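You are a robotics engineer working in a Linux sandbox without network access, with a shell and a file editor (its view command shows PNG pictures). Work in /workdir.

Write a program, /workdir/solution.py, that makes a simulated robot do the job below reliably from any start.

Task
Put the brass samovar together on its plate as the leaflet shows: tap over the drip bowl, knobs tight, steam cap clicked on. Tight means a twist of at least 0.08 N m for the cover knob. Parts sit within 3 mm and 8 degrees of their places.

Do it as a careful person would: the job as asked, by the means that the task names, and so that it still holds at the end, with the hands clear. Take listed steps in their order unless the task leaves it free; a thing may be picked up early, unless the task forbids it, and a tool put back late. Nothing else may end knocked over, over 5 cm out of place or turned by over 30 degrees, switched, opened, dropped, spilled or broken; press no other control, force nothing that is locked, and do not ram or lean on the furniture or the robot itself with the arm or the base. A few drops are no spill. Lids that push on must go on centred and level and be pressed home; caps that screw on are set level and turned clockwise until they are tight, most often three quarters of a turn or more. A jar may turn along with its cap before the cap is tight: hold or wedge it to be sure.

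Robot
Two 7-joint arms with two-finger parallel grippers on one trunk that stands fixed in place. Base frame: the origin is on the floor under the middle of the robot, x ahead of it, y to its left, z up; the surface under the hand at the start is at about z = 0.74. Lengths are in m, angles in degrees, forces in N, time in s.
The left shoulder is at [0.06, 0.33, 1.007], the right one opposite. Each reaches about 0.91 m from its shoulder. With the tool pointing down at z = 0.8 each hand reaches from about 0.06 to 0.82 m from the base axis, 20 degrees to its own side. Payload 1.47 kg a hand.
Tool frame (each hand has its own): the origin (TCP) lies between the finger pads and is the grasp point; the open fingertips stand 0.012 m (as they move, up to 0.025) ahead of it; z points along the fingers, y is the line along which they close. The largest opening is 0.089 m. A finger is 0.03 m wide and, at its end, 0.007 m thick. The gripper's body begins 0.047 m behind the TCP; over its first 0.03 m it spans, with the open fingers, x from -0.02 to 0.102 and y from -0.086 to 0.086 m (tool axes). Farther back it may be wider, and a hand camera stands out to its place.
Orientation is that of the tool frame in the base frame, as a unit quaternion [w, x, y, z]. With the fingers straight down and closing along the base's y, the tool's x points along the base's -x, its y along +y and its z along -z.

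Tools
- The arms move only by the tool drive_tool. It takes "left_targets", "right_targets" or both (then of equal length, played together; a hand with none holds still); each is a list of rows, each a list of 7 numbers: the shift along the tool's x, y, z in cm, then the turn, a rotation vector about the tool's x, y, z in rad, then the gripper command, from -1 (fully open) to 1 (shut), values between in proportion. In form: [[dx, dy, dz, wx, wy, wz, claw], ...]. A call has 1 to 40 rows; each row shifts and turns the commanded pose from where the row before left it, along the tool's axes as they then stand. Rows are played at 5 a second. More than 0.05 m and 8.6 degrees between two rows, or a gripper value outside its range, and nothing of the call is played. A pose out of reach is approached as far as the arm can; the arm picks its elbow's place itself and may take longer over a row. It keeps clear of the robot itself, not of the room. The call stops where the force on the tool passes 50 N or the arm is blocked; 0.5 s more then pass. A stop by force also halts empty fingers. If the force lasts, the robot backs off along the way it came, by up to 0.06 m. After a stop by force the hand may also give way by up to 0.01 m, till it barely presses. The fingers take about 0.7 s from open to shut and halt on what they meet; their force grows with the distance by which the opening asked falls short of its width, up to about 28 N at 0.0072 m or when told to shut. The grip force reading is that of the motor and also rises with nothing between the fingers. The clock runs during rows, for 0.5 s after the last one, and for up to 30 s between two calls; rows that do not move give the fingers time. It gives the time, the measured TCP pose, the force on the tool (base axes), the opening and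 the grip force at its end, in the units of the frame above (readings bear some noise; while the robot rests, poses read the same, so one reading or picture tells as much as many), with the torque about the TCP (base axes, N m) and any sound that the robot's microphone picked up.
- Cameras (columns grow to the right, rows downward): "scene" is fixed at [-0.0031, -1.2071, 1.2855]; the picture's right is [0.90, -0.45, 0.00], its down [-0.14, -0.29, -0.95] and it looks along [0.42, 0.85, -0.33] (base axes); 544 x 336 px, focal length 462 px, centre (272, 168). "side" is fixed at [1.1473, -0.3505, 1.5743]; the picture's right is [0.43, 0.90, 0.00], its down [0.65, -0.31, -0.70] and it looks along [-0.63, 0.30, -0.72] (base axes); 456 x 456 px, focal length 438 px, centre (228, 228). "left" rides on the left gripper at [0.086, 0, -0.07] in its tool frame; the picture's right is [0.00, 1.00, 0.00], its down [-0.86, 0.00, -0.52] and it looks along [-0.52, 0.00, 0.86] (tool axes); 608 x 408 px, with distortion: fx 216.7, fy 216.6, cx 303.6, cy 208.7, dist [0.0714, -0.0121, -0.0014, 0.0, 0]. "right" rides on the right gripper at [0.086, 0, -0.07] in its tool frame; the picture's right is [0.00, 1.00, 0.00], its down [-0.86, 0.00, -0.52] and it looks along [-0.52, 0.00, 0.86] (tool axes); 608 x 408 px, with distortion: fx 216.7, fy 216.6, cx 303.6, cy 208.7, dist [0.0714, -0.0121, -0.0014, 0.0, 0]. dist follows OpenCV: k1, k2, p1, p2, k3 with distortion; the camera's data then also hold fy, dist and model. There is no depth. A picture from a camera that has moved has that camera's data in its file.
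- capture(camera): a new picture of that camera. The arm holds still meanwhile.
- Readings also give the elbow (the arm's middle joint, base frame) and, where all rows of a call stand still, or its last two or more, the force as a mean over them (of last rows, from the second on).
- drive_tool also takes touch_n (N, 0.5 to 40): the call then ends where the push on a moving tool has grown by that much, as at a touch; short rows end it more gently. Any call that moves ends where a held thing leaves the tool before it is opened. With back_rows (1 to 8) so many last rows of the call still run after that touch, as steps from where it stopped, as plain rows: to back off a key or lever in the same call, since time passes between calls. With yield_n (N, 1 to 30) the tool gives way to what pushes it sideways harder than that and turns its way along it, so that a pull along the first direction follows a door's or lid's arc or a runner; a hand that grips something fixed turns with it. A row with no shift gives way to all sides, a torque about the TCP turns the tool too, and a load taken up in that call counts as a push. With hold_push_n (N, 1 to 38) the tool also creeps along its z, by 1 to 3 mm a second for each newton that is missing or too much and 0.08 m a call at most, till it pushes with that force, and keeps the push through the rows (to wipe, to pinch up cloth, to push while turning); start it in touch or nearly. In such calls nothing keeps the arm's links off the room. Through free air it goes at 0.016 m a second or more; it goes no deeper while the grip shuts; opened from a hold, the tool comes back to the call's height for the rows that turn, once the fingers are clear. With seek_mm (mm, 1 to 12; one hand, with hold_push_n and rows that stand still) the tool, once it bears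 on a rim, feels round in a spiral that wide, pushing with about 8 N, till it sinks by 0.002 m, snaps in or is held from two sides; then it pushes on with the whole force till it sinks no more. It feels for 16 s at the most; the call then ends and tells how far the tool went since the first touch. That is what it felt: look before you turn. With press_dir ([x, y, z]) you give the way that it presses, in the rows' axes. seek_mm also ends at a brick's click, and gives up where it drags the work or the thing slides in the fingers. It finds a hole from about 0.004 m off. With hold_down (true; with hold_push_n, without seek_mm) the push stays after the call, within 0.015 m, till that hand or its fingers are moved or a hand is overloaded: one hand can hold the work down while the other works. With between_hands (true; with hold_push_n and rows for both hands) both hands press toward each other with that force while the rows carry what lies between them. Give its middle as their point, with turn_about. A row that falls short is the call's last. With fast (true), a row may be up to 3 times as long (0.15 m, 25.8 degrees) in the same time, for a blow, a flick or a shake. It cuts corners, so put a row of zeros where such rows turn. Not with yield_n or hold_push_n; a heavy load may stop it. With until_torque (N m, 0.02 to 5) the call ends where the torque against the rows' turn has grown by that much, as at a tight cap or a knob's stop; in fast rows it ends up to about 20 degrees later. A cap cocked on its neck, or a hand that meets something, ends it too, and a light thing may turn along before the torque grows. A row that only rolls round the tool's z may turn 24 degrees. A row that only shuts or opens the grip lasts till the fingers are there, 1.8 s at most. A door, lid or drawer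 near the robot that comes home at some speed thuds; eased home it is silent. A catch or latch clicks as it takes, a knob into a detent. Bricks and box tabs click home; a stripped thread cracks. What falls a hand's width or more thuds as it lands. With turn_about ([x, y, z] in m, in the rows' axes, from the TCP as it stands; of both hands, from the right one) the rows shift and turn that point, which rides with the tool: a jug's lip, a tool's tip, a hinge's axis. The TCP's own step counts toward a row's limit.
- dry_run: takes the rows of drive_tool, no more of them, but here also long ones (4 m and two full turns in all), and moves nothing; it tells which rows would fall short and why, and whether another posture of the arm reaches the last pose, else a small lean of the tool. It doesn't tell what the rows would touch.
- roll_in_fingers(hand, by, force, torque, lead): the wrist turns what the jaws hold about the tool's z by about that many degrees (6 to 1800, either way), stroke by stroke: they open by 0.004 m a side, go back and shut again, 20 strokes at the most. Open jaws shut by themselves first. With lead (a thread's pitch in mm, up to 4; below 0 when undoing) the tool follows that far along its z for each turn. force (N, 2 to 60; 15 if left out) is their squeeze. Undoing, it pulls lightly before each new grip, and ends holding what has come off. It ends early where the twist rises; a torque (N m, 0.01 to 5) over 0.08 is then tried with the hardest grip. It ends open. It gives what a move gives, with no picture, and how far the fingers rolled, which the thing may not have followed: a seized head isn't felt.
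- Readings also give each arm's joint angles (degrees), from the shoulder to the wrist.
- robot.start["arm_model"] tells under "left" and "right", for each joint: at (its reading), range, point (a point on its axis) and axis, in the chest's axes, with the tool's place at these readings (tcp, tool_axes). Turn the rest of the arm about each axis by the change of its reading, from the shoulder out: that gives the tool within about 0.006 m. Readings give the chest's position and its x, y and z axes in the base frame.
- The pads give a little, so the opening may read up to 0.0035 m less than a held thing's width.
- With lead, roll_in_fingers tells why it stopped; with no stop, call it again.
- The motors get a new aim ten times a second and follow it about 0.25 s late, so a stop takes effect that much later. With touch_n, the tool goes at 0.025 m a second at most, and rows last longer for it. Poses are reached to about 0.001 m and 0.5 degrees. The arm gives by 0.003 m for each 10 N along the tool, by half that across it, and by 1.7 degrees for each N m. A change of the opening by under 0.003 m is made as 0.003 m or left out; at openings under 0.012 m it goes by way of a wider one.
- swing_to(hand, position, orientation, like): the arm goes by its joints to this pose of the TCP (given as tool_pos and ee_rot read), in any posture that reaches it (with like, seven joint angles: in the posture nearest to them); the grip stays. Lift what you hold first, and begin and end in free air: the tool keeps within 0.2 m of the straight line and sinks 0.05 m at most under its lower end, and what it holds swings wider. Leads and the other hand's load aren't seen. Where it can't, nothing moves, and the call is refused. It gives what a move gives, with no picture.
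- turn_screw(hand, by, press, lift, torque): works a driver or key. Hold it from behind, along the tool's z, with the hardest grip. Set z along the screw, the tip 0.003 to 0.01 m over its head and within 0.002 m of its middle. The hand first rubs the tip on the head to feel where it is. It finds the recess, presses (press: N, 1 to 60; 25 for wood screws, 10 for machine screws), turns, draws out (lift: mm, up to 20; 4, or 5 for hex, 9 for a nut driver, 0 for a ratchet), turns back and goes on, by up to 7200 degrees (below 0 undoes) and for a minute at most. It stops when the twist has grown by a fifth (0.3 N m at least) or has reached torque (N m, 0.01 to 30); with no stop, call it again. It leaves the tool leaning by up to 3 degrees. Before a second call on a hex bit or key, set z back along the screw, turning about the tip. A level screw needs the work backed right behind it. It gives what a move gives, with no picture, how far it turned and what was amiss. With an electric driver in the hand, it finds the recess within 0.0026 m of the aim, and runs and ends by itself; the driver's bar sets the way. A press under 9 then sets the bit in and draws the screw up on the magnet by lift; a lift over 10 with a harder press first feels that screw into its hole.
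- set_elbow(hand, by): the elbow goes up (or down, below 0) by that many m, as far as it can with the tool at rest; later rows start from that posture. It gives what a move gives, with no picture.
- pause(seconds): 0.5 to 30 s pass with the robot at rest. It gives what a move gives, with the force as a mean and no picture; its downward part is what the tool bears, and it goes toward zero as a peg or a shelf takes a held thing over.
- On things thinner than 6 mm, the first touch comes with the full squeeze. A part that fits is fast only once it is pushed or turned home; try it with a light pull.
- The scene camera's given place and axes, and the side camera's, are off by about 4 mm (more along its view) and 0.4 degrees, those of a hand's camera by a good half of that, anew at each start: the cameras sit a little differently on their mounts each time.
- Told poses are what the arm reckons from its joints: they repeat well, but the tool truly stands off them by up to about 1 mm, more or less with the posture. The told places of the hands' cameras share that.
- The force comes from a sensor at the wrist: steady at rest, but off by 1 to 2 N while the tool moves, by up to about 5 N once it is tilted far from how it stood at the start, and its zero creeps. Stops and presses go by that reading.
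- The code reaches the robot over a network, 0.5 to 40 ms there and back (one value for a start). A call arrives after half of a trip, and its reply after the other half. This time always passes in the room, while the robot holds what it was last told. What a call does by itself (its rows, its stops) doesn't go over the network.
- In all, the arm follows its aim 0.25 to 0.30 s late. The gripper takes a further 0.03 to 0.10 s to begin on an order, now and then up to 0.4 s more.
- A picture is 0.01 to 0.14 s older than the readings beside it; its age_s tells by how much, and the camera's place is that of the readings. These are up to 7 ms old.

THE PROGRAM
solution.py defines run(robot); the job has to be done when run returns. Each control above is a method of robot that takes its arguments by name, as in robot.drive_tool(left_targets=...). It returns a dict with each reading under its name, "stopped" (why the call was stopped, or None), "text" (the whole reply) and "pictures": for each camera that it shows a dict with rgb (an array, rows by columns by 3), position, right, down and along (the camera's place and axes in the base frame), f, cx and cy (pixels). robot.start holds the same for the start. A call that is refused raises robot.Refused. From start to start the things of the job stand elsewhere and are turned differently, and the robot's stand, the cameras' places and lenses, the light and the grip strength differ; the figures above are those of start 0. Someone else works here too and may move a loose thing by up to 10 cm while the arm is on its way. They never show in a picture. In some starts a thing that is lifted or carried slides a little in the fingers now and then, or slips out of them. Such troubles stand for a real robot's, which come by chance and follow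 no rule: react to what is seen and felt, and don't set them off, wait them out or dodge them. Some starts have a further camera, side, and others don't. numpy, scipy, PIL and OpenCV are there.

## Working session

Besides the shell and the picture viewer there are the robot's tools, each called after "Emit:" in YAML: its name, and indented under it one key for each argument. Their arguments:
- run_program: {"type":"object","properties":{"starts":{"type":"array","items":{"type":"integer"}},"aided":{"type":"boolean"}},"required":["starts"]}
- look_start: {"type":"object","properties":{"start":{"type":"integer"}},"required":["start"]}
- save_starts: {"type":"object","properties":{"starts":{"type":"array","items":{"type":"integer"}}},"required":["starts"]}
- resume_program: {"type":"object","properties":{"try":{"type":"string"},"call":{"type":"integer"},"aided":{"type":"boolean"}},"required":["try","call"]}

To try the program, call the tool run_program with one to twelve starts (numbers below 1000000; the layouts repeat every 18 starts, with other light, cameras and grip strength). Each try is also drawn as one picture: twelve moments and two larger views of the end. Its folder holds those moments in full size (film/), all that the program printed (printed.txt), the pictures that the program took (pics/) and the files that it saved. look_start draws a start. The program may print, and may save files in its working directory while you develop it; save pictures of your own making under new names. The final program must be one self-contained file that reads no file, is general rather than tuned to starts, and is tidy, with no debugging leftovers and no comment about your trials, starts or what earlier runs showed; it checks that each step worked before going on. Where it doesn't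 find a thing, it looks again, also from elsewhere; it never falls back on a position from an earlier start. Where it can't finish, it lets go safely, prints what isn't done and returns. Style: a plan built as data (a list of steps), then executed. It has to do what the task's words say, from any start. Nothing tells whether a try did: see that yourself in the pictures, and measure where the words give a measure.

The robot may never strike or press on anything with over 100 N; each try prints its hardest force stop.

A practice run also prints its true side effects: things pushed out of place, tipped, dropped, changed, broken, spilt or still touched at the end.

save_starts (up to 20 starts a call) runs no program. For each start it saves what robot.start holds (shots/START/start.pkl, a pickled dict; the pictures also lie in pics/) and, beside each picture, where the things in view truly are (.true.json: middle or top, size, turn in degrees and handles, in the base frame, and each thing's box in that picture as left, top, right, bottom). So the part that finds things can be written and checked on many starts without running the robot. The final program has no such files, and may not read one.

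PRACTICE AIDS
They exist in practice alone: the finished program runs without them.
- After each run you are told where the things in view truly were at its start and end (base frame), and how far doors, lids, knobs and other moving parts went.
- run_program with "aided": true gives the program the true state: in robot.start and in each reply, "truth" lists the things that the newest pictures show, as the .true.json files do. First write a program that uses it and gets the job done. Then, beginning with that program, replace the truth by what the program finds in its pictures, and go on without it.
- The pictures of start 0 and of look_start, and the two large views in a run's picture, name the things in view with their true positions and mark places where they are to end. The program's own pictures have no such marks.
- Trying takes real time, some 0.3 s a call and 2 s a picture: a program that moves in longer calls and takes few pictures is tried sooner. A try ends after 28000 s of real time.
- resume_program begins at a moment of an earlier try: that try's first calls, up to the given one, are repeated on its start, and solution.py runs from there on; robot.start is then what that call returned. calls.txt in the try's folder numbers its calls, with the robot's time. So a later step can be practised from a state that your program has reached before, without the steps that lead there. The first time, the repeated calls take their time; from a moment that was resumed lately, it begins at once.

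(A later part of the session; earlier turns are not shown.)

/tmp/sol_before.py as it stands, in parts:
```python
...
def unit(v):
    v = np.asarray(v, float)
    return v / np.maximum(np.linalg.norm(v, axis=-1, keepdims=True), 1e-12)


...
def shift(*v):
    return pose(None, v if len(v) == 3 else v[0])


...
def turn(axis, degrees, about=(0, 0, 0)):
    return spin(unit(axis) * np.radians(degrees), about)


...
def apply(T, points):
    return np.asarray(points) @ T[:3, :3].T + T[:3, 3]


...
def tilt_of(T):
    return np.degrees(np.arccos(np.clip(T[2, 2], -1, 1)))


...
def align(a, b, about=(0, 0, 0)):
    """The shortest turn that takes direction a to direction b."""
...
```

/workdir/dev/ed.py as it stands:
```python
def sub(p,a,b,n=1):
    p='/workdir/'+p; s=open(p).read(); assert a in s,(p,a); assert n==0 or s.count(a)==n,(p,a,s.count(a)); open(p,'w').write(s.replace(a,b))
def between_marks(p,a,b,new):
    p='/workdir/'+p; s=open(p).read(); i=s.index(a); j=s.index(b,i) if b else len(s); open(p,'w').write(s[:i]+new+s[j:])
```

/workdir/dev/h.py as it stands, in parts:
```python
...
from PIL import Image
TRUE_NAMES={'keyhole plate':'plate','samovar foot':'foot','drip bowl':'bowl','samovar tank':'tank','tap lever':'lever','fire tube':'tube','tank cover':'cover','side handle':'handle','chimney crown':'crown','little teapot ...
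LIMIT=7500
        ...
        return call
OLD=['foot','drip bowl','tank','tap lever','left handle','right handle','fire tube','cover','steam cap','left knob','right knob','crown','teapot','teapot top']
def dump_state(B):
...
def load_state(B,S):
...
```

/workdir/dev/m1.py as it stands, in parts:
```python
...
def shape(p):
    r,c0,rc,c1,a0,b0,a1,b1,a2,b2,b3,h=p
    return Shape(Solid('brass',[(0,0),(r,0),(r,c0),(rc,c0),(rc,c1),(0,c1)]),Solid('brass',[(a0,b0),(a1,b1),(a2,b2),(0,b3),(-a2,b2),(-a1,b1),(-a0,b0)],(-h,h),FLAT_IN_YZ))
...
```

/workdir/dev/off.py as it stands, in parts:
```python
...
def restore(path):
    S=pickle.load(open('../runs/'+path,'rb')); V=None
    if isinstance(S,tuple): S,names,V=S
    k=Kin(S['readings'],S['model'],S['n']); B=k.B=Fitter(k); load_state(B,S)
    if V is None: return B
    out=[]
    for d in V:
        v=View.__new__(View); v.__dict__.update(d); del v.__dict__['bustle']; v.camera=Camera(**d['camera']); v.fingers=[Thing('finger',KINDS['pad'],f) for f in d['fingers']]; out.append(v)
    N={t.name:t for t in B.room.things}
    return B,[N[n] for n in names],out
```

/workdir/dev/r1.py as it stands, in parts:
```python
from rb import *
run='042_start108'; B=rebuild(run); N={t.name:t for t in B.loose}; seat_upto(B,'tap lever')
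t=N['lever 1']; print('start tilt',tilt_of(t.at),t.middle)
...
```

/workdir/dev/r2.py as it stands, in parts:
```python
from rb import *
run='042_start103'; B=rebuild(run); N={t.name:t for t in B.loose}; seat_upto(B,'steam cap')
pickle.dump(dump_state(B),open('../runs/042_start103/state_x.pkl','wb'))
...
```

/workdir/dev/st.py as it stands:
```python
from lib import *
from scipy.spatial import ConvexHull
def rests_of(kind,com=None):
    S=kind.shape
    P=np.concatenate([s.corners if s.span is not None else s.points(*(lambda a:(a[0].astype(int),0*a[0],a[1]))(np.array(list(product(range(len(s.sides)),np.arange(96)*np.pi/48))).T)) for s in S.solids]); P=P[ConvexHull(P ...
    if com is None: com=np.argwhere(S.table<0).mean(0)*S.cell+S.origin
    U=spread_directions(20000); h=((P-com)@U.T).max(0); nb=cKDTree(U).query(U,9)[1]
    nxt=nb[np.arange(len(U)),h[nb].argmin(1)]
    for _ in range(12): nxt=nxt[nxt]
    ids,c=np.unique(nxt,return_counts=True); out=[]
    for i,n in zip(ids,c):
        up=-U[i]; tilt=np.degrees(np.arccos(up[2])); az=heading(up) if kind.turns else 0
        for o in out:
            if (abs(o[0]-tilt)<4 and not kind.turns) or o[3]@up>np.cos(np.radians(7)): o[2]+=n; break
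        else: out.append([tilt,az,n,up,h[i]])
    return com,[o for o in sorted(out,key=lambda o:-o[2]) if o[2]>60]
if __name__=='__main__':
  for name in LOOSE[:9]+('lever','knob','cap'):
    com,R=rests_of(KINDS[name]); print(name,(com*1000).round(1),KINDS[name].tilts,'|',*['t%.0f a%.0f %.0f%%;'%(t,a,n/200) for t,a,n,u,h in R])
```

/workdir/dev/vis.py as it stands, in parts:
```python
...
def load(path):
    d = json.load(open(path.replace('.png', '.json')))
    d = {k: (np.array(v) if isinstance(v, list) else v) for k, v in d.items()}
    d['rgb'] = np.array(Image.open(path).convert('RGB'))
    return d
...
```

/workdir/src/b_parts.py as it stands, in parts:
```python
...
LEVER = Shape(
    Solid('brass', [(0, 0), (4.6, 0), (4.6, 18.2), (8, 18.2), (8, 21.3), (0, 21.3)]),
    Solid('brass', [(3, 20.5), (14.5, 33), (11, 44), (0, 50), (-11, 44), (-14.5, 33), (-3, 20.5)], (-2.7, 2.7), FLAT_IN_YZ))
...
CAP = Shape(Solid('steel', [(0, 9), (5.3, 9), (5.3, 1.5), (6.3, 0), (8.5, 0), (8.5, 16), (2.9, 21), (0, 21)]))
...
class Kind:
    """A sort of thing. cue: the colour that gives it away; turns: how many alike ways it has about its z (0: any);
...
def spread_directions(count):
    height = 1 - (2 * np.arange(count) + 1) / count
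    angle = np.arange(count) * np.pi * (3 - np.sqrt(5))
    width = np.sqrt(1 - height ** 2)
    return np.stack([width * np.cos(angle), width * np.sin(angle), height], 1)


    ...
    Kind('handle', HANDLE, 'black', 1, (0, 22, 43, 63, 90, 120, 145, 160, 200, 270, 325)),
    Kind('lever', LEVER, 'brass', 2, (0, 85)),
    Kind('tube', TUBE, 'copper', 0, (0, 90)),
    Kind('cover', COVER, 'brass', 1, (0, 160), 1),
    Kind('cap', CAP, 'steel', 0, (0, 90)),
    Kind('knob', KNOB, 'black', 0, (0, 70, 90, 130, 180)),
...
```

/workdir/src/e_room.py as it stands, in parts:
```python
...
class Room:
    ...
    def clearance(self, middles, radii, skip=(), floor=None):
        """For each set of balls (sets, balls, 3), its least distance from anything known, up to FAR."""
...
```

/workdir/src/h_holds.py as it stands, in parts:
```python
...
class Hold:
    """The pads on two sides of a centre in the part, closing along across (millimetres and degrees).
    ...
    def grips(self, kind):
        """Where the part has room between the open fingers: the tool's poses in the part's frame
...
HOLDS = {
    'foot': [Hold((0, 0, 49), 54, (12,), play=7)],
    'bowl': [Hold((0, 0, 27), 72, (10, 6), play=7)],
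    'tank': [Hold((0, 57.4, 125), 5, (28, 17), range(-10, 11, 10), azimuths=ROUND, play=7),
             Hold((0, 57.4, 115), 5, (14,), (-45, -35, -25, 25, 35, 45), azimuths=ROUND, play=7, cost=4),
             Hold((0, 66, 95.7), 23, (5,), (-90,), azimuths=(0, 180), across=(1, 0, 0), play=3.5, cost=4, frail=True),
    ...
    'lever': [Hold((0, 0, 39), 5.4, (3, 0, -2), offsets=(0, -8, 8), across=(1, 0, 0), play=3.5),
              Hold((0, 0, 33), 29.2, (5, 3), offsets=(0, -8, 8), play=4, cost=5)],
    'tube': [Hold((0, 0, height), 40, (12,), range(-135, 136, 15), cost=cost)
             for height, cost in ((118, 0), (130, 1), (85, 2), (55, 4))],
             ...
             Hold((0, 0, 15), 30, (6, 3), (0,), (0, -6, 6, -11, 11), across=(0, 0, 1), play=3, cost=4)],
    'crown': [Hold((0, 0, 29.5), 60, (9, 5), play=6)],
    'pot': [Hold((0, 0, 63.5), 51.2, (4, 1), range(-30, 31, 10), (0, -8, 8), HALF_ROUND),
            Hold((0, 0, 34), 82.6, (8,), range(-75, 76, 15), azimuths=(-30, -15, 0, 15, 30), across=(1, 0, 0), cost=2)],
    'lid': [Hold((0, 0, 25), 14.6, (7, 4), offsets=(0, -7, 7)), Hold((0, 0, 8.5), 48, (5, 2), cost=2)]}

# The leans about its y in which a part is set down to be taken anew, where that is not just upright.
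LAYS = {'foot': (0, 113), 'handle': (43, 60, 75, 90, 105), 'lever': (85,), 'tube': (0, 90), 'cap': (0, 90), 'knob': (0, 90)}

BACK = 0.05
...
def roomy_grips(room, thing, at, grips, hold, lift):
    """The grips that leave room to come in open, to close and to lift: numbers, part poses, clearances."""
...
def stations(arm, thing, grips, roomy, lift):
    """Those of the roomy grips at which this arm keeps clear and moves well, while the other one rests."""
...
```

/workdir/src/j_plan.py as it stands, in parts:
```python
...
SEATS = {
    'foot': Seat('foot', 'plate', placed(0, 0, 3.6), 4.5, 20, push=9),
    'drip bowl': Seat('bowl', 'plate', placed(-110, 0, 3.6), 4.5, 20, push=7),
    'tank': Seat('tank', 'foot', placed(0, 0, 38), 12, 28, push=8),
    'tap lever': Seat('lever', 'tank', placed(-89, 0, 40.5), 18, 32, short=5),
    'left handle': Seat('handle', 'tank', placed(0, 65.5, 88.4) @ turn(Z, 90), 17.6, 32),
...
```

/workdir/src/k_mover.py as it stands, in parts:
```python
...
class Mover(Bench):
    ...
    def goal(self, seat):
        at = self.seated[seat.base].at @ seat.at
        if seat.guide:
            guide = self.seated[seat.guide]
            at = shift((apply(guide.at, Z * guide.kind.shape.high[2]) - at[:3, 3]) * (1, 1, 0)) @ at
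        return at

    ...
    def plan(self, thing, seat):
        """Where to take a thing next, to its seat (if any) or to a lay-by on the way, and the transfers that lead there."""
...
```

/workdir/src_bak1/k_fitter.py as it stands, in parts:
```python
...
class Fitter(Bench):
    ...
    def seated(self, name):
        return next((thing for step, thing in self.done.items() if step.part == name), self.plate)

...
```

```bash
cd /workdir/dev; python3 - <<'EOF'
from ed import *
sub('src/b_parts.py',"Kind('cap', CAP, 'steel', 0, (0, 90))","Kind('cap', CAP, 'steel', 0, (0, 90, 138))")
EOF
cat > cov.py <<'EOF'
from off import *
from st import rests_of
from scipy.spatial import ConvexHull
import sys
STATES=[min(glob.glob(f'../runs/{r}/state_*.pkl'),key=lambda f:int(f.split('_')[-1][:-4]))[8:] for r in('041_start74','041_start75','041_start77','041_start78','041_start81','041_start84','041_start87')]
SEAT={'foot':'foot','bowl':'drip bowl','tank':'tank','lever':'tap lever','handle':'left handle','tube':'fire tube','cover':'cover','cap':'steam cap','knob':'left knob','crown':'crown','pot':'teapot','lid':'teapot top'}
B=restore(STATES[0]); S=[pickle.load(open('../runs/'+s,'rb')) for s in STATES]
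HULL={}
def hull(kind):
    if kind not in HULL:
        P=np.concatenate([s.corners for s in kind.shape.solids]); HULL[kind]=P[ConvexHull(P).vertices],np.argwhere(kind.shape.table<0).mean(0)*kind.shape.cell+kind.shape.origin
    return HULL[kind]
def settle(t):
    P,com=hull(t.kind); up=t.at[2,:3].copy(); h=lambda u:((com-P)@u.T).max(0)
    for _ in range(200):
        c=unit(up+.03*spread_directions(40)); k=h(c).argmin()
        if h(c)[k]>h(up[None])[0]-2e-5: break
        up=c[k]
    t.at=align(t.at[:3,:3]@up,Z,t.middle)@t.at
    t.at=shift(Z*(.752-apply(t.at,P)[:,2].min()))@t.at
def setup(k,name):
    load_state(B,S[k]); B.seated={'board':B.board,'plate':B.plate}
    for n,s in SEATS.items():
        if n==SEAT[name]: break
        t=[t for t in B.loose if t.kind.name==s.part and t not in B.seated.values()][0]; t.at=B.goal(s); B.seated[n]=t
    return [t for t in B.loose if t.kind.name==name][0]
def put_at(t,up,rng):
    P,_=hull(t.kind)
    while True:
        x,y=(rng.uniform(-.15,.15),rng.uniform(-.42,.42)) if rng.random()<.75 else (rng.uniform(-.15,.28),rng.uniform(-.52,.52))
        t.at=shift(apply(B.board.at,(x,y,0)))@turn(Z,rng.uniform(0,360))@align(up,Z)@shift(-t.kind.shape.middle)
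        on=abs(x)<.17 and abs(y)<.44
        t.at=shift(Z*((.752 if on else .74)-apply(t.at,P)[:,2].min()))@t.at
        sk=apply(shift(Z*.003)@t.at,t.kind.skin)[None]
        if B.room.clearance(sk,np.zeros(sk.shape[1]),[t])[0]>.0025 and (not on or abs(x)<.16 and abs(y)<.43): return x,y
def chain(t,seat):
    out=''
    for _ in range(6):
        try: stop,ways=B.plan(t,seat)
        except Setback: return out+'X'
        if stop is seat: return out+'ok'
        t.at=B.goal(stop); a=tilt_of(t.at); settle(t); out+='L%.0f/%.0f '%(a,tilt_of(t.at))
    return out+'loop'
def up_of(tilt,az): return apply(turn(Z,az)@turn(Y,tilt),Z)
CASES={'lever':[(100,0),(100,180),(73,90)],'cap':[(90,0),(138,0),(180,0)],'knob':[(90,0),(76,0),(131,0),(180,0)],'lid':[(0,0),(133,0),(91,0)],'crown':[(0,0),(76,0),(180,0)],
 'bowl':[(0,0),(180,0)],'foot':[(0,0),(113,0)],'tube':[(90,0)],'pot':[(0,0),(60,30),(60,150),(120,20)],'cover':[(0,0),(160,0)],
 'handle':[(48,180),(166,0),(91,46),(59,180),(92,0),(126,180),(94,180),(154,180)],'tank':[(44,69),(44,-101),(44,178),(71,-65),(95,54),(74,164)]}
if __name__=='__main__':
  n=int(sys.argv[1])
  for name in sys.argv[2:]:
    name,*only=name.split(':')
    for i,(tilt,az) in enumerate(CASES[name]):
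        if only and str(i) not in only[0]: continue
        res=[]; c=time.process_time()
        for k in range(n):
            t=setup(k%7,name); x,y=put_at(t,up_of(tilt,az),np.random.default_rng(k+100*i)); r=chain(t,SEATS[SEAT[name]]); res.append(r if r.endswith('ok') else f'[{k} {x:.2f},{y:.2f} {r}]')
        print(name,tilt,az,f'{sum(r.endswith("ok") for r in res)}/{n}','; '.join(res),'%.0fs'%(time.process_time()-c),flush=True)
EOF
(timeout 560 python3 cov.py 6 lever cap knob lid > a.txt 2>&1 &  timeout 560 python3 cov.py 6 crown bowl foot tube pot > b.txt 2>&1; wait); cat a.txt b.txt
```

```text
lever 100 0 1/6 [0 0.24,0.11 X]; [1 0.14,-0.30 X]; ok; [3 -0.08,0.25 L85/100 L85/100 L85/100 L85/100 L85/100 L85/100 loop]; [4 0.07,0.50 L85/100 X]; [5 0.20,0.02 X] 24s
lever 100 180 1/6 [0 0.11,-0.22 X]; [1 0.00,0.30 L85/100 L85/100 L85/100 L85/100 L85/100 L85/100 loop]; ok; [3 -0.08,-0.27 L85/100 L85/100 L85/100 L85/100 L85/100 L85/100 loop]; [4 0.20,-0.29 X]; [5 0.15,-0.34 L85/100 L85/100 L85/100 L85/100 L85/100 L85/100 loop] 30s
lever 73 90 6/6 ok; ok; ok; ok; L30/73 ok; ok 5s
cap 90 0 6/6 L90/90 ok; L90/90 ok; ok; ok; ok; ok 15s
cap 138 0 6/6 L138/138 L90/90 ok; L90/90 ok; L90/90 ok; L90/90 ok; L105/90 ok; L90/90 ok 124s
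cap 180 0 6/6 L105/90 ok; L105/90 ok; L105/90 ok; L90/90 ok; L105/90 ok; L105/90 ok 305s
knob 90 0 6/6 L90/90 ok; L90/90 ok; ok; ok; ok; ok 42s
crown 0 0 6/6 ok; ok; ok; ok; ok; ok 10s
crown 76 0 6/6 ok; ok; ok; ok; ok; ok 3s
crown 180 0 0/6 [0 0.05,-0.39 X]; [1 0.26,0.01 X]; [2 -0.02,0.27 X]; [3 -0.00,-0.43 X]; [4 0.09,0.10 X]; [5 -0.05,0.34 X] 2s
bowl 0 0 5/6 [0 0.24,0.11 X]; ok; ok; ok; ok; ok 5s
bowl 180 0 0/6 [0 0.11,0.30 X]; [1 0.00,0.30 X]; [2 0.03,0.27 X]; [3 -0.14,0.29 X]; [4 -0.07,0.17 X]; [5 0.15,-0.34 X] 2s
foot 0 0 6/6 ok; ok; ok; ok; ok; ok 3s
foot 113 0 2/6 [0 0.11,0.30 X]; [1 0.00,0.30 X]; [2 0.03,0.27 X]; L113/113 ok; L113/113 ok; [5 0.15,-0.34 X] 13s
tube 90 0 5/6 [0 0.24,0.11 X]; ok; ok; ok; ok; ok 27s
pot 0 0 6/6 ok; ok; ok; ok; ok; ok 8s
pot 60 30 6/6 ok; ok; ok; ok; ok; L0/0 ok 25s
pot 60 150 5/6 [0 0.05,-0.39 X]; ok; ok; ok; ok; ok 49s
pot 120 20 0/6 [0 0.02,-0.10 X]; [1 -0.09,-0.13 X]; [2 0.15,0.52 X]; [3 -0.02,0.26 X]; [4 0.09,-0.29 X]; [5 0.08,0.11 X] 2s
```

```bash
cd /workdir/dev; python3 - <<'EOF'
from ed import *
H='src/h_holds.py'
sub(H,"""    'foot': [Hold((0, 0, 49), 54, (12,), play=7)],
    'bowl': [Hold((0, 0, 27), 72, (10, 6), play=7)],
""","""    'foot': [Hold((0, 0, 49), 54, (12,), play=7), Hold((0, 0, 29), 48, (10, 5), range(-135, 136, 15), cost=4)],
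    'bowl': [Hold((0, 0, 27), 72, (10, 6), play=7), Hold((0, 0, 3), 42.8, (4, 2), range(110, 251, 10), (0, -8, 8), cost=4)],
""")
sub(H,"""              Hold((0, 0, 33), 29.2, (5, 3), offsets=(0, -8, 8), play=4, cost=5)],
""","""              Hold((0, 0, 33), 29.2, (4, 2.5), range(-130, 131, 10), (0, -7, 7, -11.5, 11.5), play=4, cost=4),
              Hold((0, 0, 19.7), 16, (4, 2.5), range(-140, 141, 10), (0, -7, 7, -11.5, 11.5), play=3, cost=4)],
""")
sub(H,"""    'crown': [Hold((0, 0, 29.5), 60, (9, 5), play=6)],
""","""    'crown': [Hold((0, 0, 29.5), 60, (9, 5), play=6), Hold((0, 0, 6), 48, (7, 4), range(90, 271, 15), cost=4)],
""")
sub(H,"""across=(1, 0, 0), cost=2)],
""","""across=(1, 0, 0), cost=2),
            Hold((0, 0, 34), 82.6, (8,), range(-180, 180, 15), azimuths=range(-45, 46, 15), across=(1, 0, 0), cost=4)],
""")
sub(H,"""LAYS = {'foot': (0, 113), 'handle': (43, 60, 75, 90, 105), 'lever': (85,), 'tube': (0, 90), 'cap': (0, 90), 'knob': (0, 90)}
""","""LAYS = {'handle': (43, 60, 75, 90, 105), 'lever': (100, 0), 'tube': (0, 90), 'cap': (0, 90), 'knob': (0, 90), 'crown': (0, 76)}
""")
sub('src/b_parts.py',"Kind('lever', LEVER, 'brass', 2, (0, 85))","Kind('lever', LEVER, 'brass', 2, (0, 85, 100))")
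EOF
(timeout 400 python3 cov.py 7 lever:01 lid > a.txt 2>&1 &  timeout 400 python3 cov.py 7 crown:2 bowl:1 foot:1 pot:3 > b.txt 2>&1; wait); cat a.txt b.txt
```

```text
lever 100 0 6/7 [0 0.24,0.11 X]; L100/100 ok; ok; L100/100 ok; ok; ok; ok 31s
lever 100 180 6/7 [0 0.11,-0.22 X]; ok; ok; ok; L100/100 ok; ok; ok 15s
lid 0 0 7/7 ok; ok; ok; ok; ok; ok; ok 9s
lid 133 0 5/7 L30/0 ok; L60/0 ok; [2 0.03,0.27 X]; L30/0 ok; L30/0 ok; [5 0.15,-0.34 X]; L45/0 ok 21s
lid 91 0 6/7 ok; ok; ok; ok; [4 0.09,0.10 X]; ok; ok 18s
crown 180 0 7/7 L76/75 ok; L76/75 ok; L76/75 ok; L76/75 ok; L76/76 ok; L76/75 ok; L76/75 ok 69s
```

```bash
cd /workdir/dev; cat > pf.py <<'EOF'
from cov import *
import cProfile,pstats,signal
name,i,k=sys.argv[1],int(sys.argv[2]),int(sys.argv[3])
t=setup(k%7,name); print(put_at(t,up_of(*CASES[name][i]),np.random.default_rng(k+100*i)))
for h in HOLDS[name]:
    g,held,c=h.grips(t.kind); r=roomy_grips(B.room,t,t.at,g,h,.04); print(h.centre,len(g),len(r[0]),[len(stations(a,t,g,r,.04).grip) for a in B.arms],sorted({int(round(180-tilt_of(x))) for x in g[np.unique(r[0])]}))
def stop(*a): raise KeyboardInterrupt
signal.signal(signal.SIGALRM,stop); signal.alarm(40)
p=cProfile.Profile(); p.enable()
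try: print(chain(t,SEATS[SEAT[name]]))
except KeyboardInterrupt: print('timeout')
p.disable()
if len(sys.argv)>4: pstats.Stats(p).sort_stats('cumtime').print_stats(14)
EOF
python3 pf.py bowl 1 1 p | cut -c1-150 > a.txt & (python3 pf.py lid 1 2; python3 pf.py lid 1 5; python3 pf.py lever 1 0;  python3 pf.py foot 1 0) | cut -c1-150; wait; cat a.txt
```

```text
(0.025783054452068188, 0.2720228928335909)
(0, 0, 25) 40 0 [0, 0] []
(0, 0, 8.5) 26 1 [0, 0] [90]
X
(0.14743793264437746, -0.3387472574248361)
(0, 0, 25) 40 0 [0, 0] []
(0, 0, 8.5) 26 0 [0, 0] []
X
(0.10651823159619159, -0.2195822286411483)
(0, 0, 39) 107 0 [0, 0] []
(0, 0, 33) 270 0 [0, 0] []
(0, 0, 19.7) 98 0 [0, 0] []
X
(0.10648283274781603, 0.3018736909954701)
(0, 0, 49) 13 0 [0, 0] []
(0, 0, 29) 10 0 [0, 0] []
X
(0.004551044336876475, 0.2961976284487762)
(0, 0, 27) 26 0 [0, 0] []
(0, 0, 3) 62 903 [2081, 46] [110, 120, 130, 140, 150, 160, 170, 180]
timeout
         4745143 function calls (4745140 primitive calls) in 40.000 seconds

   Ordered by: cumulative time
   List reduced from 234 to 14 due to restriction <14>

   ncalls  tottime  percall  cumtime  percall filename:lineno(function)
        1    0.000    0.000   40.000   40.000 /workdir/dev/cov.py:36(chain)
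        1    0.000    0.000   40.000   40.000 /workdir/src/k_mover.py:90(plan)
       71    0.002    0.000   39.174    0.552 /workdir/src/k_mover.py:47(transfers)
       71    0.010    0.000   39.169    0.552 /workdir/src/h_holds.py:144(transfers)
      283    0.252    0.001   39.110    0.138 /workdir/src/h_holds.py:94(roomy_grips)
     2261    0.112    0.000   38.656    0.017 /workdir/src/e_room.py:70(hand_room)
     4666    9.944    0.002   32.818    0.007 /workdir/src/e_room.py:50(clearance)
    20208    2.197    0.000   12.298    0.001 /workdir/src/a_geometry.py:253(distance)
   240313    6.109    0.000    6.109    0.000 {method 'reduce' of 'numpy.ufunc' objects}
    20207    5.350    0.000    5.350    0.000 {built-in method scipy.ndimage._nd_image.geometric_transform}
     2328    1.640    0.001    4.275    0.002 /workdir/src/e_room.py:83(ball_clearance)
   169624    3.937    0.000    3.971    0.000 /workdir/src/a_geometry.py:57(apply)
```

```bash
cd /workdir; ls; ls src dev | head -150; wc -l src/*.py; cat dev/build.sh
```

```text
dev
pics
runs
shots
show_true.py
solution.py
src
src_bak1
src_bak2
src_bak3
src_bak4
src_bak5
start0
v
dev:
a.txt
b.txt
ba.py
base0.py
bd.pkl
bd.py
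build.sh
c1.py
c2.py
c3.py
c4.py
c5.py
c6.py
c7.py
c8.py
cache_004_start0.pkl
cache_004_start14.pkl
cache_005_start0.pkl
capA.pkl
capB.pkl
cfg.py
cov.py
crop.py
crops.py
d1.py
d2.py
d3.py
d4.py
d5.py
data.py
e1.py
e2.py
e3.py
e4.py
e5.py
e6.py
ed.py
fing0.py
fing1.py
go.sh
h.py
inst.pkl
k1.py
k2.py
k3.py
k4.py
kin1.py
lg.sh
lib.py
m1.py
mem.txt
mont.py
off.py
ov.py
p1.py
params.json
pf.py
pm.py
poses.pkl
prof.out
r1.py
r2.py
rb.py
rb_042_start103.pkl
rb_042_start108.pkl
s1.py
show.py
show2.py
st.py
sv.py
t1.py
t10.py
t11.py
t2.py
t3.py
t4.py
t5.py
t6.py
t7.py
t8.py
t9.py
tidy_036.py
tidy_042.py
tmp.py
tt.py
vis.py
w2.py
w3.py
w4.py
why.py
x1.py
x2.py
x3.py
x4.py
x5.py
x6.py

src:
a_geometry.py
b_parts.py
c_hand.py
d_views.py
e_room.py
f_finding.py
g_arm.py
h_holds.py
i_survey.py
j_plan.py
k_mover.py
l_fitter.py
   297 src/a_geometry.py
   164 src/b_parts.py
   128 src/c_hand.py
   216 src/d_views.py
    92 src/e_room.py
   289 src/f_finding.py
   329 src/g_arm.py
   227 src/h_holds.py
   166 src/i_survey.py
    55 src/j_plan.py
   304 src/k_mover.py
   251 src/l_fitter.py
  2518 total
#!/bin/bash
# usage: build.sh [extra files]; concatenates src and the extras into solution.py
cd /workdir; out=solution.py; : > $out
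for f in src/*.py "$@"; do cat $f >> $out; printf '\n\n' >> $out; done
python3 -c "import ast;ast.parse(open('/workdir/solution.py').read())"
```

```bash
cd /workdir; cat src/a_geometry.py src/b_parts.py
```

```text
"""Puts the brass samovar together.

The parts are found by fitting simple solid models to the pictures of the hands' cameras. PLAN lists the steps and
SEATS tells where each part goes; a Fitter carries the steps out, checks each, and tries again after a setback.
"""
from collections import Counter
from contextlib import suppress
from dataclasses import dataclass
from functools import cache, cached_property
from itertools import product

import cv2
import numpy as np
from scipy import ndimage
from scipy.linalg import block_diag
from scipy.sparse.csgraph import dijkstra
from scipy.spatial import cKDTree
from scipy.spatial.distance import cdist
from scipy.spatial.transform import Rotation

# ---------------------------------------------------------------- poses (4 x 4, metres)

MM = 0.001
X, Y, Z = np.eye(3)


def unit(v):
    v = np.asarray(v, float)
    return v / np.maximum(np.linalg.norm(v, axis=-1, keepdims=True), 1e-12)


def pose(rotation=None, place=(0, 0, 0)):
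    T = np.eye(4)
    if rotation is not None:
        T[:3, :3] = rotation
    T[:3, 3] = place
    return T


def shift(*v):
    return pose(None, v if len(v) == 3 else v[0])


def spin(vector, about=(0, 0, 0)):
    R = cv2.Rodrigues(np.asarray(vector, float))[0]
    return pose(R, np.asarray(about) - R @ about)


def turn(axis, degrees, about=(0, 0, 0)):
    return spin(unit(axis) * np.radians(degrees), about)


def inverse(T):
    return np.linalg.inv(T)


def apply(T, points):
    return np.asarray(points) @ T[:3, :3].T + T[:3, 3]


def apply_each(poses, points):
    return points @ poses[:, :3, :3].transpose(0, 2, 1) + poses[:, None, :3, 3]


def frame(y, z, place):
    """The pose with this z axis and, as nearly as can be, this y axis."""
    x = unit(np.cross(y, z))
    return pose(np.array([x, np.cross(unit(z), x), unit(z)]).T, place)


def rotation_vector(T):
    return Rotation.from_matrix(T[..., :3, :3]).as_rotvec()


def angle_between(A, B):
    cosine = (np.sum(A[..., :3, :3] * B[..., :3, :3], axis=(-1, -2)) - 1) / 2
    return np.degrees(np.arccos(np.clip(cosine, -1, 1)))


def distance(A, B):
    return np.linalg.norm(A[..., :3, 3] - B[..., :3, 3], axis=-1)


def tilt_of(T):
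    return np.degrees(np.arccos(np.clip(T[2, 2], -1, 1)))


def heading(v):
    return np.degrees(np.arctan2(v[1], v[0]))


def wrap(degrees, period=360):
    return (degrees + period / 2) % period - period / 2


def align(a, b, about=(0, 0, 0)):
    """The shortest turn that takes direction a to direction b."""
    a, b = unit(a), unit(b)
    axis = np.cross(a, b)
    if np.linalg.norm(axis) < 1e-9:
        axis = np.cross(a, X if abs(a[0]) < 0.9 else Y)
    return spin(unit(axis) * np.arccos(np.clip(a @ b, -1, 1)), about)


def between(A, B, count):
    """count poses on the straight way from A to B, B included."""
    part = np.arange(1, count + 1)[:, None] / count
    out = np.tile(np.eye(4), (count, 1, 1))
    out[:, :3, :3] = A[:3, :3] @ Rotation.from_rotvec(part * rotation_vector(inverse(A) @ B)).as_matrix()
    out[:, :3, 3] = A[:3, 3] + part * (B[:3, 3] - A[:3, 3])
    return out


# ---------------------------------------------------------------- solids (given in millimetres)

class Solid:
    """An outline that is turned about z (no span) or drawn out along z (span), placed in a part."""

    def __init__(self, colour, outline, span=None, frame=None):
        self.colour = colour
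        self.outline = np.array(outline, float) * MM
        self.span = None if span is None else np.array(span, float) * MM
        self.frame = np.eye(4) if frame is None else frame
        self.sides = np.roll(self.outline, -1, 0) - self.outline
        self.lengths = np.linalg.norm(self.sides, axis=1)
        area = np.sum(self.outline[:, 0] * self.sides[:, 1] - self.outline[:, 1] * self.sides[:, 0])
        self.normals = np.sign(area) * unit(self.sides[:, ::-1] * [1, -1])
        self.sharp = np.sum(self.normals * np.roll(self.normals, 1, 0), 1) < np.cos(np.radians(33))

    def points(self, side, along, third):
        """Points at a share along a side; third is the angle round z or the share of the span."""
        a, b = (self.outline[side] + self.sides[side] * along[:, None]).T
        if self.span is None:
            return apply(self.frame, np.stack([a * np.cos(third), a * np.sin(third), b], 1))
        return apply(self.frame, np.stack([a, b, self.span[0] + third * np.diff(self.span)], 1))

    @staticmethod
    def divide(lengths, spacing):
        """For stretches of these lengths: which stretch each sample lies on, and where on it."""
        counts = np.floor(lengths / spacing + 0.6).astype(int)
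        which = np.repeat(np.arange(len(counts)), counts)
        return which, (np.arange(len(which)) - (np.cumsum(counts) - counts)[which] + 0.5) / counts[which]

    def edge_samples(self, eye, spacing):
        """Creases and outlines as seen from eye: rows of side, along, third and the way they run."""
        eye = apply(inverse(self.frame), eye)
        a, b = self.outline.T
        found = []
        if self.span is None:
            radial, axial = self.normals.T
            with np.errstate(all='ignore'):
                cosine = (radial * a + axial * (b - eye[2])) / (radial * np.hypot(eye[0], eye[1]))
            side, share = self.divide(2 * np.pi * a, spacing)
            toward = eye[0] * np.cos(share * 2 * np.pi) + eye[1] * np.sin(share * 2 * np.pi) - a[side]
            facing = [radial[s] * toward + axial[s] * (eye[2] - b[side]) > 0 for s in (side, side - 1)]
            keep = self.sharp[side] | (facing[0] != facing[1])
            found.append((side[keep], 0 * share[keep], share[keep] * 2 * np.pi, 1))
            side, share = self.divide(self.lengths * (abs(cosine) < 1) * (a + np.roll(a, -1) > 0), spacing)
            for sign in (-1, 1):
                found.append((side, share, np.arctan2(eye[1], eye[0]) + sign * np.arccos(cosine[side]), 0))
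        else:
            side, share = self.divide(self.lengths, spacing)
            found += [(side, share, 0 * share + end, 0) for end in (0, 1)]
            side, share = self.divide(abs(np.diff(self.span)) * self.sharp, spacing)
            found.append((side, 0 * share, share, 1))
        return [np.concatenate([np.broadcast_to(f[k], f[0].shape) for f in found]) for k in range(4)]

    def edges(self, eye, spacing):
        side, along, third, way = self.edge_samples(eye, spacing)
        points = self.points(side, along, third)
        return points, unit(self.points(side, along + 1e-3 * (1 - way), third + 1e-3 * way) - points)

    def surface(self, spacing):
        side, along = self.divide(np.maximum(self.lengths, spacing), spacing)
        side, along = np.r_[side, np.arange(len(self.sides))], np.r_[along, 0 * self.lengths]
        if self.span is None:
            radius = self.outline[side, 0] + self.sides[side, 0] * along
            which, share = self.divide(np.maximum(2 * np.pi * radius, spacing * (radius > 0)), spacing)
            return self.points(side[which], along[which], share * 2 * np.pi)
        shares = np.linspace(0, 1, int(abs(np.diff(self.span)[0]) / spacing) + 2)
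        return np.concatenate([self.points(side, along, 0 * along + share) for share in shares])

    @cached_property
    def corners(self):
        """Points whose convex hull is that of the solid."""
        thirds = np.arange(24) * np.pi / 12 if self.span is None else (0.0, 1.0)
        side, third = np.array(list(product(range(len(self.sides)), thirds))).T
        return self.points(side.astype(int), 0 * side, third)

    def outline_distance(self, a, b):
        nearest, inside = np.full(a.shape, np.inf), np.zeros(a.shape, bool)
        for (a0, b0), (da, db) in zip(self.outline, self.sides):
            if db:
                inside ^= ((b0 > b) != (b0 + db > b)) & (a < a0 + (b - b0) * da / db)
            if self.span is not None or a0 or da:
                t = np.clip(((a - a0) * da + (b - b0) * db) / (da * da + db * db + 1e-18), 0, 1)
                nearest = np.minimum(nearest, np.hypot(a - a0 - t * da, b - b0 - t * db))
        return np.where(inside, -nearest, nearest)

    def distance(self, points):
        p = apply(inverse(self.frame), points)
        if self.span is None:
            return self.outline_distance(np.hypot(p[..., 0], p[..., 1]), p[..., 2])
        flat = self.outline_distance(p[..., 0], p[..., 1])
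        ends = abs(p[..., 2] - self.span.mean()) - abs(np.diff(self.span)[0]) / 2
        return np.minimum(np.maximum(flat, ends), 0) + np.hypot(np.maximum(flat, 0), np.maximum(ends, 0))


def placed(x=0, y=0, z=0, axis=Z):
    return shift(x * MM, y * MM, z * MM) @ align(Z, axis)


def box(colour, xs, ys, zs, frame=None):
    return Solid(colour, [(xs[0], ys[0]), (xs[1], ys[0]), (xs[1], ys[1]), (xs[0], ys[1])], zs, frame)


def rod(colour, radius, start, end, bore=0):
    way = np.subtract(end, start)
    length = np.linalg.norm(way)
    return Solid(colour, [(bore, 0), (radius, 0), (radius, length), (bore, length)], None, placed(*start, way))


class Shape:
    """A union of solids with a tabulated signed distance."""

    MARGIN = 0.008

    def __init__(self, *solids):
        self.solids = solids
        corners = np.concatenate([s.corners for s in solids])
        self.low, self.high = corners.min(0), corners.max(0)
        self.middle = (self.low + self.high) / 2
        self.radius = np.linalg.norm(corners - self.middle, axis=1).max()
        self.cell = max(0.0005, np.prod(self.high - self.low + 2 * self.MARGIN) ** (1 / 3) / 105)
        self.origin = self.low - self.MARGIN

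    @cached_property
    def table(self):
        axes = [np.arange(a, b + self.MARGIN + self.cell, self.cell) for a, b in zip(self.origin, self.high)]
        table = np.full([len(a) for a in axes], np.inf, np.float32)
        for solid in self.solids:
            corners = solid.corners
            reach = 3 * self.MARGIN
            first = np.maximum((corners.min(0) - reach - self.origin) // self.cell, 0).astype(int)
            last = ((corners.max(0) + reach - self.origin) // self.cell + 2).astype(int)
            for i in range(first[0], min(last[0], len(table)), 16):
                cut = (slice(i, min(i + 16, last[0])), slice(first[1], last[1]), slice(first[2], last[2]))
                grid = np.stack(np.meshgrid(*[a[c] for a, c in zip(axes, cut)], indexing='ij'), -1)
                table[cut] = np.minimum(table[cut], solid.distance(grid))
        far = (ndimage.distance_transform_edt(table > self.cell) * self.cell).astype(np.float32)
        return np.where(table < 3 * self.MARGIN, table, far)

    def distance(self, points):
        """Signed distance of points (part frame) from the surface."""
        index = (np.asarray(points) - self.origin) / self.cell
        inside = np.clip(index, 0, np.array(self.table.shape) - 1)
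        outside = np.sqrt(np.sum((index - inside) ** 2, -1)) * self.cell
        value = ndimage.map_coordinates(self.table, np.moveaxis(inside, -1, 0), order=1)
        return np.where(outside > 0, np.sqrt(value ** 2 + outside * (outside + 2 * self.MARGIN)), value)

    def skin(self, spacing):
        """Points spread over the surface."""
        points = np.concatenate([solid.surface(spacing) for solid in self.solids])
        return points[self.distance(points) > -0.0006]

    def hides(self, points, eye):
        """Which of the points (part frame) the shape hides from eye."""
        rays = unit(eye - points)
        offset = points - self.middle
        along = -np.sum(offset * rays, 1)
        half = np.sqrt(np.maximum(along ** 2 - np.sum(offset ** 2, 1) + self.radius ** 2, 0))
        run = np.maximum(along - half, 1.5 * self.cell)
        end = np.minimum(along + half, np.linalg.norm(eye - points, axis=1))
        hidden = np.zeros(len(points), bool)
        live = np.flatnonzero(run < end)
        stride = np.arange(6) * 1.5 * self.cell
        while len(live):
            ahead = self.distance(points[live, None] + rays[live, None] * (run[live, None] + stride)[..., None])
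            hidden[live] = ahead.min(1) < -0.25 * self.cell
            run[live] += stride[-1] + np.maximum(ahead[:, -1], stride[1])
            live = live[~hidden[live] & (run[live] < end[live])]
        return hidden

    def boldness(self, points, ways, eye):
        """How clearly these edges should show from eye: fully on the silhouette, less so within it."""
        rays = unit(points - eye)
        aside = unit(np.cross(rays, ways)) * 2.5 * self.cell
        behind = points + rays * 2 * self.radius
        inner = self.hides(np.r_[behind + aside, behind - aside], eye).reshape(2, -1).all(0)
        return np.where(inner, 0.2 if self.radius < 0.02 else 0.5, 1.0)

    def edges(self, eye, spacing, which=slice(None)):
        """The edges of these solids that are seen from eye (part frame): points and directions."""
        found = [s.edges(eye, spacing) for s in self.solids[which]]
        points, ways = (np.concatenate([f[k] for f in found]) for k in (0, 1))
        keep = ~self.hides(points, eye) & (self.distance(points) > -0.4 * self.cell)
        return points[keep], ways[keep]
# ---------------------------------------------------------------- the parts (millimetres)
# Each stands on its origin as it does in the finished samovar, whose tap points along -x.

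FLAT_IN_YZ = pose(np.array([[0, 0, 1], [1, 0, 0], [0, 1, 0.0]]))
FLAT_IN_XZ = pose(np.array([[1, 0, 0], [0, 0, -1], [0, 1, 0.0]]))


def mirrored(half):
    return half + [(a, -b) for a, b in half[::-1]]


def rods(colour, radius, corners):
    return [rod(colour, radius, a, b) for a, b in zip(corners, corners[1:])]


def side_socket(frame):
    walls = [((-11.5, 11.5), (68.3, 71)), ((-11.5, 11.5), (59, 62.7)),
             ((-11.5, -9.3), (62.7, 68.3)), ((9.3, 11.5), (62.7, 68.3))]
    return [box('brass', xs, ys, (85.4, 106), frame) for xs, ys in walls]


PLATE = Shape(
    Solid('steel', mirrored([(69.6, 14.5), (59.2, 42), (40.2, 63.5), (17, 76.3), (-10.9, 80.9), (-39.3, 76.4),
                             (-130.1, 50.8), (-144.5, 42.9), (-158.7, 26.9), (-165.4, 9.5)]), (0, 3.6)),
    rod('steel', 49.4, (0, 0, 3.6), (0, 0, 7.7), 46.4), rod('steel', 26.3, (-110, 0, 3.6), (-110, 0, 7.7), 22.5))
FOOT = Shape(Solid('brass', [(0, 0), (45, 0), (45, 7.6), (33, 13), (24, 19.7), (24, 36), (27, 50), (21.9, 50),
                             (20.6, 48.4), (20.6, 37), (0, 37)]))
BOWL = Shape(Solid('brass', [(0, 0), (21.4, 0), (21.4, 5), (19, 8), (36, 20), (36, 34), (32.8, 34), (32.8, 22.3),
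                             (19, 7), (0, 7)]))
TANK = Shape(
    Solid('brass', [(0, 0), (20, 0), (20, 12), (27, 12), (44, 23), (54.3, 35.4), (59.8, 54.8), (59.8, 125), (57, 125),
                    (57, 55), (51.5, 36.5), (38, 22), (24, 22), (24, 33.5), (21.9, 33.5), (20.7, 32), (20.7, 22), (0, 22)]),
    *side_socket(turn(Z, 0)), *side_socket(turn(Z, 180)),
    rod('brass', 5.8, (-56, 0, 44.7), (-80, 0, 44.7)), rod('brass', 9.4, (-89, 0, 35.7), (-89, 0, 57.7), 6.6),
    *rods('brass', 3.9, [(-98, 0, 45.2), (-109.4, 0, 42.7), (-112.3, 0, 28.3)]))
HANDLE = Shape(
    Solid('brass', [(-1.7, 0), (1.7, 0), (1.7, 21.6), (16, 21.8), (16, 25.4), (-1.7, 25.4)], (-7.7, 7.7), FLAT_IN_XZ),
    Solid('black', [(0, -25), (4.4, -25), (6.6, -22.9), (6.6, 22.9), (4.4, 25), (0, 25)], None, placed(20.7, 0, 26.6, Y)))
LEVER = Shape(
    Solid('brass', [(0, 0), (4.6, 0), (4.6, 18.2), (8, 18.2), (8, 21.3), (0, 21.3)]),
    Solid('brass', [(3, 20.5), (14.5, 33), (11, 44), (0, 50), (-11, 44), (-14.5, 33), (-3, 20.5)], (-2.7, 2.7), FLAT_IN_YZ))
TUBE = Shape(Solid('copper', [(16.6, 0), (18.3, 0), (19.8, 1.5), (19.8, 138.5), (18.3, 140), (16.6, 140)]))
COVER = Shape(
    Solid('brass', [(20.4, 7.5), (52, 5), (52, 0), (56.3, 0), (56.3, 5), (61, 5), (61, 8), (24.7, 10.5), (24.7, 23),
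                    (20.4, 23)]),
    rod('steel', 2.4, (0, 46.5, 9), (0, 46.5, 20.3)), rod('steel', 2.4, (0, -46.5, 9), (0, -46.5, 20.3)),
    rod('brass', 4.9, (-43.3, 0, 9), (-43.3, 0, 17.1)))
CAP = Shape(Solid('steel', [(0, 9), (5.3, 9), (5.3, 1.5), (6.3, 0), (8.5, 0), (8.5, 16), (2.9, 21), (0, 21)]))
CAP_BORE = rod('black', 4.9, (0, 0, 3), (0, 0, 8.5)).surface(1.5 * MM)
KNOB = Shape(Solid('black', [(0, 12), (3.3, 12), (3.3, 0), (6.3, 0), (6.3, 12.2), (10.5, 15.9), (10.5, 25.8),
                             (6.8, 30), (0, 30)]))
CROWN = Shape(Solid('brass', [(20.5, 0), (24, 0), (24, 11.4), (30, 23.2), (30, 36), (27.7, 36), (26.5, 34.5),
                              (26.5, 26), (16.8, 26), (16.8, 12), (20.5, 12)]))
POT = Shape(
    Solid('white', [(0, 0), (25.5, 0), (25.5, 6), (31.4, 13), (37, 20), (40, 27), (41, 34), (40.6, 40), (38.6, 45.5),
                    (33.4, 52), (25.6, 58.5), (19.9, 58.5), (34, 45), (37, 34), (32, 20), (22, 9), (0, 9)]),
    rod('blue', 25.6, (0, 0, 58.5), (0, 0, 68), 19.9), rod('blue', 41.3, (0, 0, 31), (0, 0, 37), 39),
    *rods('white', 5, [(0, 39, 28.2), (0, 53.7, 36.5), (0, 62.1, 59.1)]),
    *rods('white', 4, [(0, -34, 50), (0, -56, 52), (0, -64, 42), (0, -57, 31), (0, -39, 25)]))
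LID = Shape(Solid('white', [(0, 0), (19, 0), (19, 7), (24, 7), (24, 10), (7, 16.1), (0, 16.1)]),
            Solid('blue', [(0, 16.1), (6.1, 16.1), (7.4, 27.8), (3.9, 31), (0, 31)]))
BOARD = Shape(box('wood', (-170, 170), (-440, 440), (-12, 0)),
              *[box('wood', (-15, 13), (y, y + 5), (0, 20)) for y in (382.5, 391.5, -392, -383)],
              rod('wood', 17, (99, 380.5, 0), (99, 380.5, 18)), rod('wood', 12, (-101, 380.5, 0), (-101, 380.5, 18), 5),
              rod('wood', 26, (85, 217, 0), (85, 217, 9), 21))
LEAFLET = Shape(Solid('white', [(-96, 0), (96, 0), (56, 265)], (-210, 210), FLAT_IN_XZ))
PAD = Shape(box('black', (-15, 15), (0, 7.3), (-12, 0)), box('black', (-15.5, 15.5), (0, 13), (-45, -11)),
            box('black', (-10, 10), (1, 24), (-70, -45)))


@dataclass(eq=False)
class Kind:
    """A sort of thing. cue: the colour that gives it away; turns: how many alike ways it has about its z (0: any);
    tilts: the leans about its y in which it may lie; body: so many of its first solids are round about z."""
    name: str
    shape: Shape
    cue: str
    turns: int
    tilts: tuple = (0,)
    body: int = 0

    @cached_property
    def core(self):
        """The same without what sticks out from its round body."""
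        if not self.body:
            return self
        return Kind(self.name, Shape(*self.shape.solids[:self.body]), self.cue, 0, self.tilts)

    @cached_property
    def skin(self):
        return self.shape.skin(max(0.004, self.shape.radius / 7))

    @cached_property
    def rests(self):
        """The orientations in which to look for it."""
        found = []
        for tilt in self.tilts:
            period = 360 if tilt % 180 else 360 // (self.turns or 360)
            found += [turn(Z, yaw) @ turn(Y, tilt) for yaw in range(0, period, 15)]
        return np.array(found)

    @cached_property
    def symmetries(self):
        return np.array([turn(Z, angle) for angle in range(0, 360, 360 // (self.turns or 24))])

    @cache
    def outline(self, number):
        """Forty-eight of its edge points and their directions, as seen from this one of the COMPASS directions."""
        eye = self.shape.middle + COMPASS[number] * (0.25 + self.shape.radius)
        points, ways = self.shape.edges(eye, self.shape.radius / 14)
        length = np.linalg.norm(np.cross(ways, COMPASS[number]), axis=1) * self.shape.boldness(points, ways, eye)
        chosen = np.searchsorted(np.cumsum(length), (np.arange(48) + 0.5) / 48 * length.sum())
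        return points[chosen], ways[chosen]


def spread_directions(count):
    height = 1 - (2 * np.arange(count) + 1) / count
    angle = np.arange(count) * np.pi * (3 - np.sqrt(5))
    width = np.sqrt(1 - height ** 2)
    return np.stack([width * np.cos(angle), width * np.sin(angle), height], 1)


COMPASS = spread_directions(200)


@dataclass(eq=False)
class Thing:
    """at: its pose, or None while that is not known; last: the pose that it had before it was lost."""
    name: str
    kind: Kind
    at: np.ndarray = None
    last: np.ndarray = None

    @property
    def middle(self):
        return apply(self.at, self.kind.shape.middle)

    def marks(self, below=np.inf):
        """Some thirty points spread over it, up to this height in its own frame."""
        skin = self.kind.skin[self.kind.skin[:, 2] < below]
        return apply(self.at, skin[::len(skin) // 30 + 1])

    def lose(self):
        if self.at is not None:
            self.last, self.at = self.at, None


KINDS = {kind.name: kind for kind in (
    Kind('board', BOARD, 'wood', 1),
    Kind('leaflet', LEAFLET, 'white', 1),
    Kind('pad', PAD, 'black', 1),
    Kind('plate', PLATE, 'steel', 1),
    Kind('foot', FOOT, 'brass', 0, (0, 113, 180)),
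    Kind('bowl', BOWL, 'brass', 0, (0, 30, 180)),
    Kind('tank', TANK, 'brass', 1, (0, 43, 90), 1),
    Kind('handle', HANDLE, 'black', 1, (0, 22, 43, 63, 90, 120, 145, 160, 200, 270, 325)),
    Kind('lever', LEVER, 'brass', 2, (0, 85, 100)),
    Kind('tube', TUBE, 'copper', 0, (0, 90)),
    Kind('cover', COVER, 'brass', 1, (0, 160), 1),
    Kind('cap', CAP, 'steel', 0, (0, 90, 138)),
    Kind('knob', KNOB, 'black', 0, (0, 70, 90, 130, 180)),
    Kind('crown', CROWN, 'brass', 0, (0, 29, 80, 180)),
    Kind('pot', POT, 'blue', 1, (0, 45, 100), 3),
    Kind('lid', LID, 'blue', 0, (0, 25, 130)))}
```

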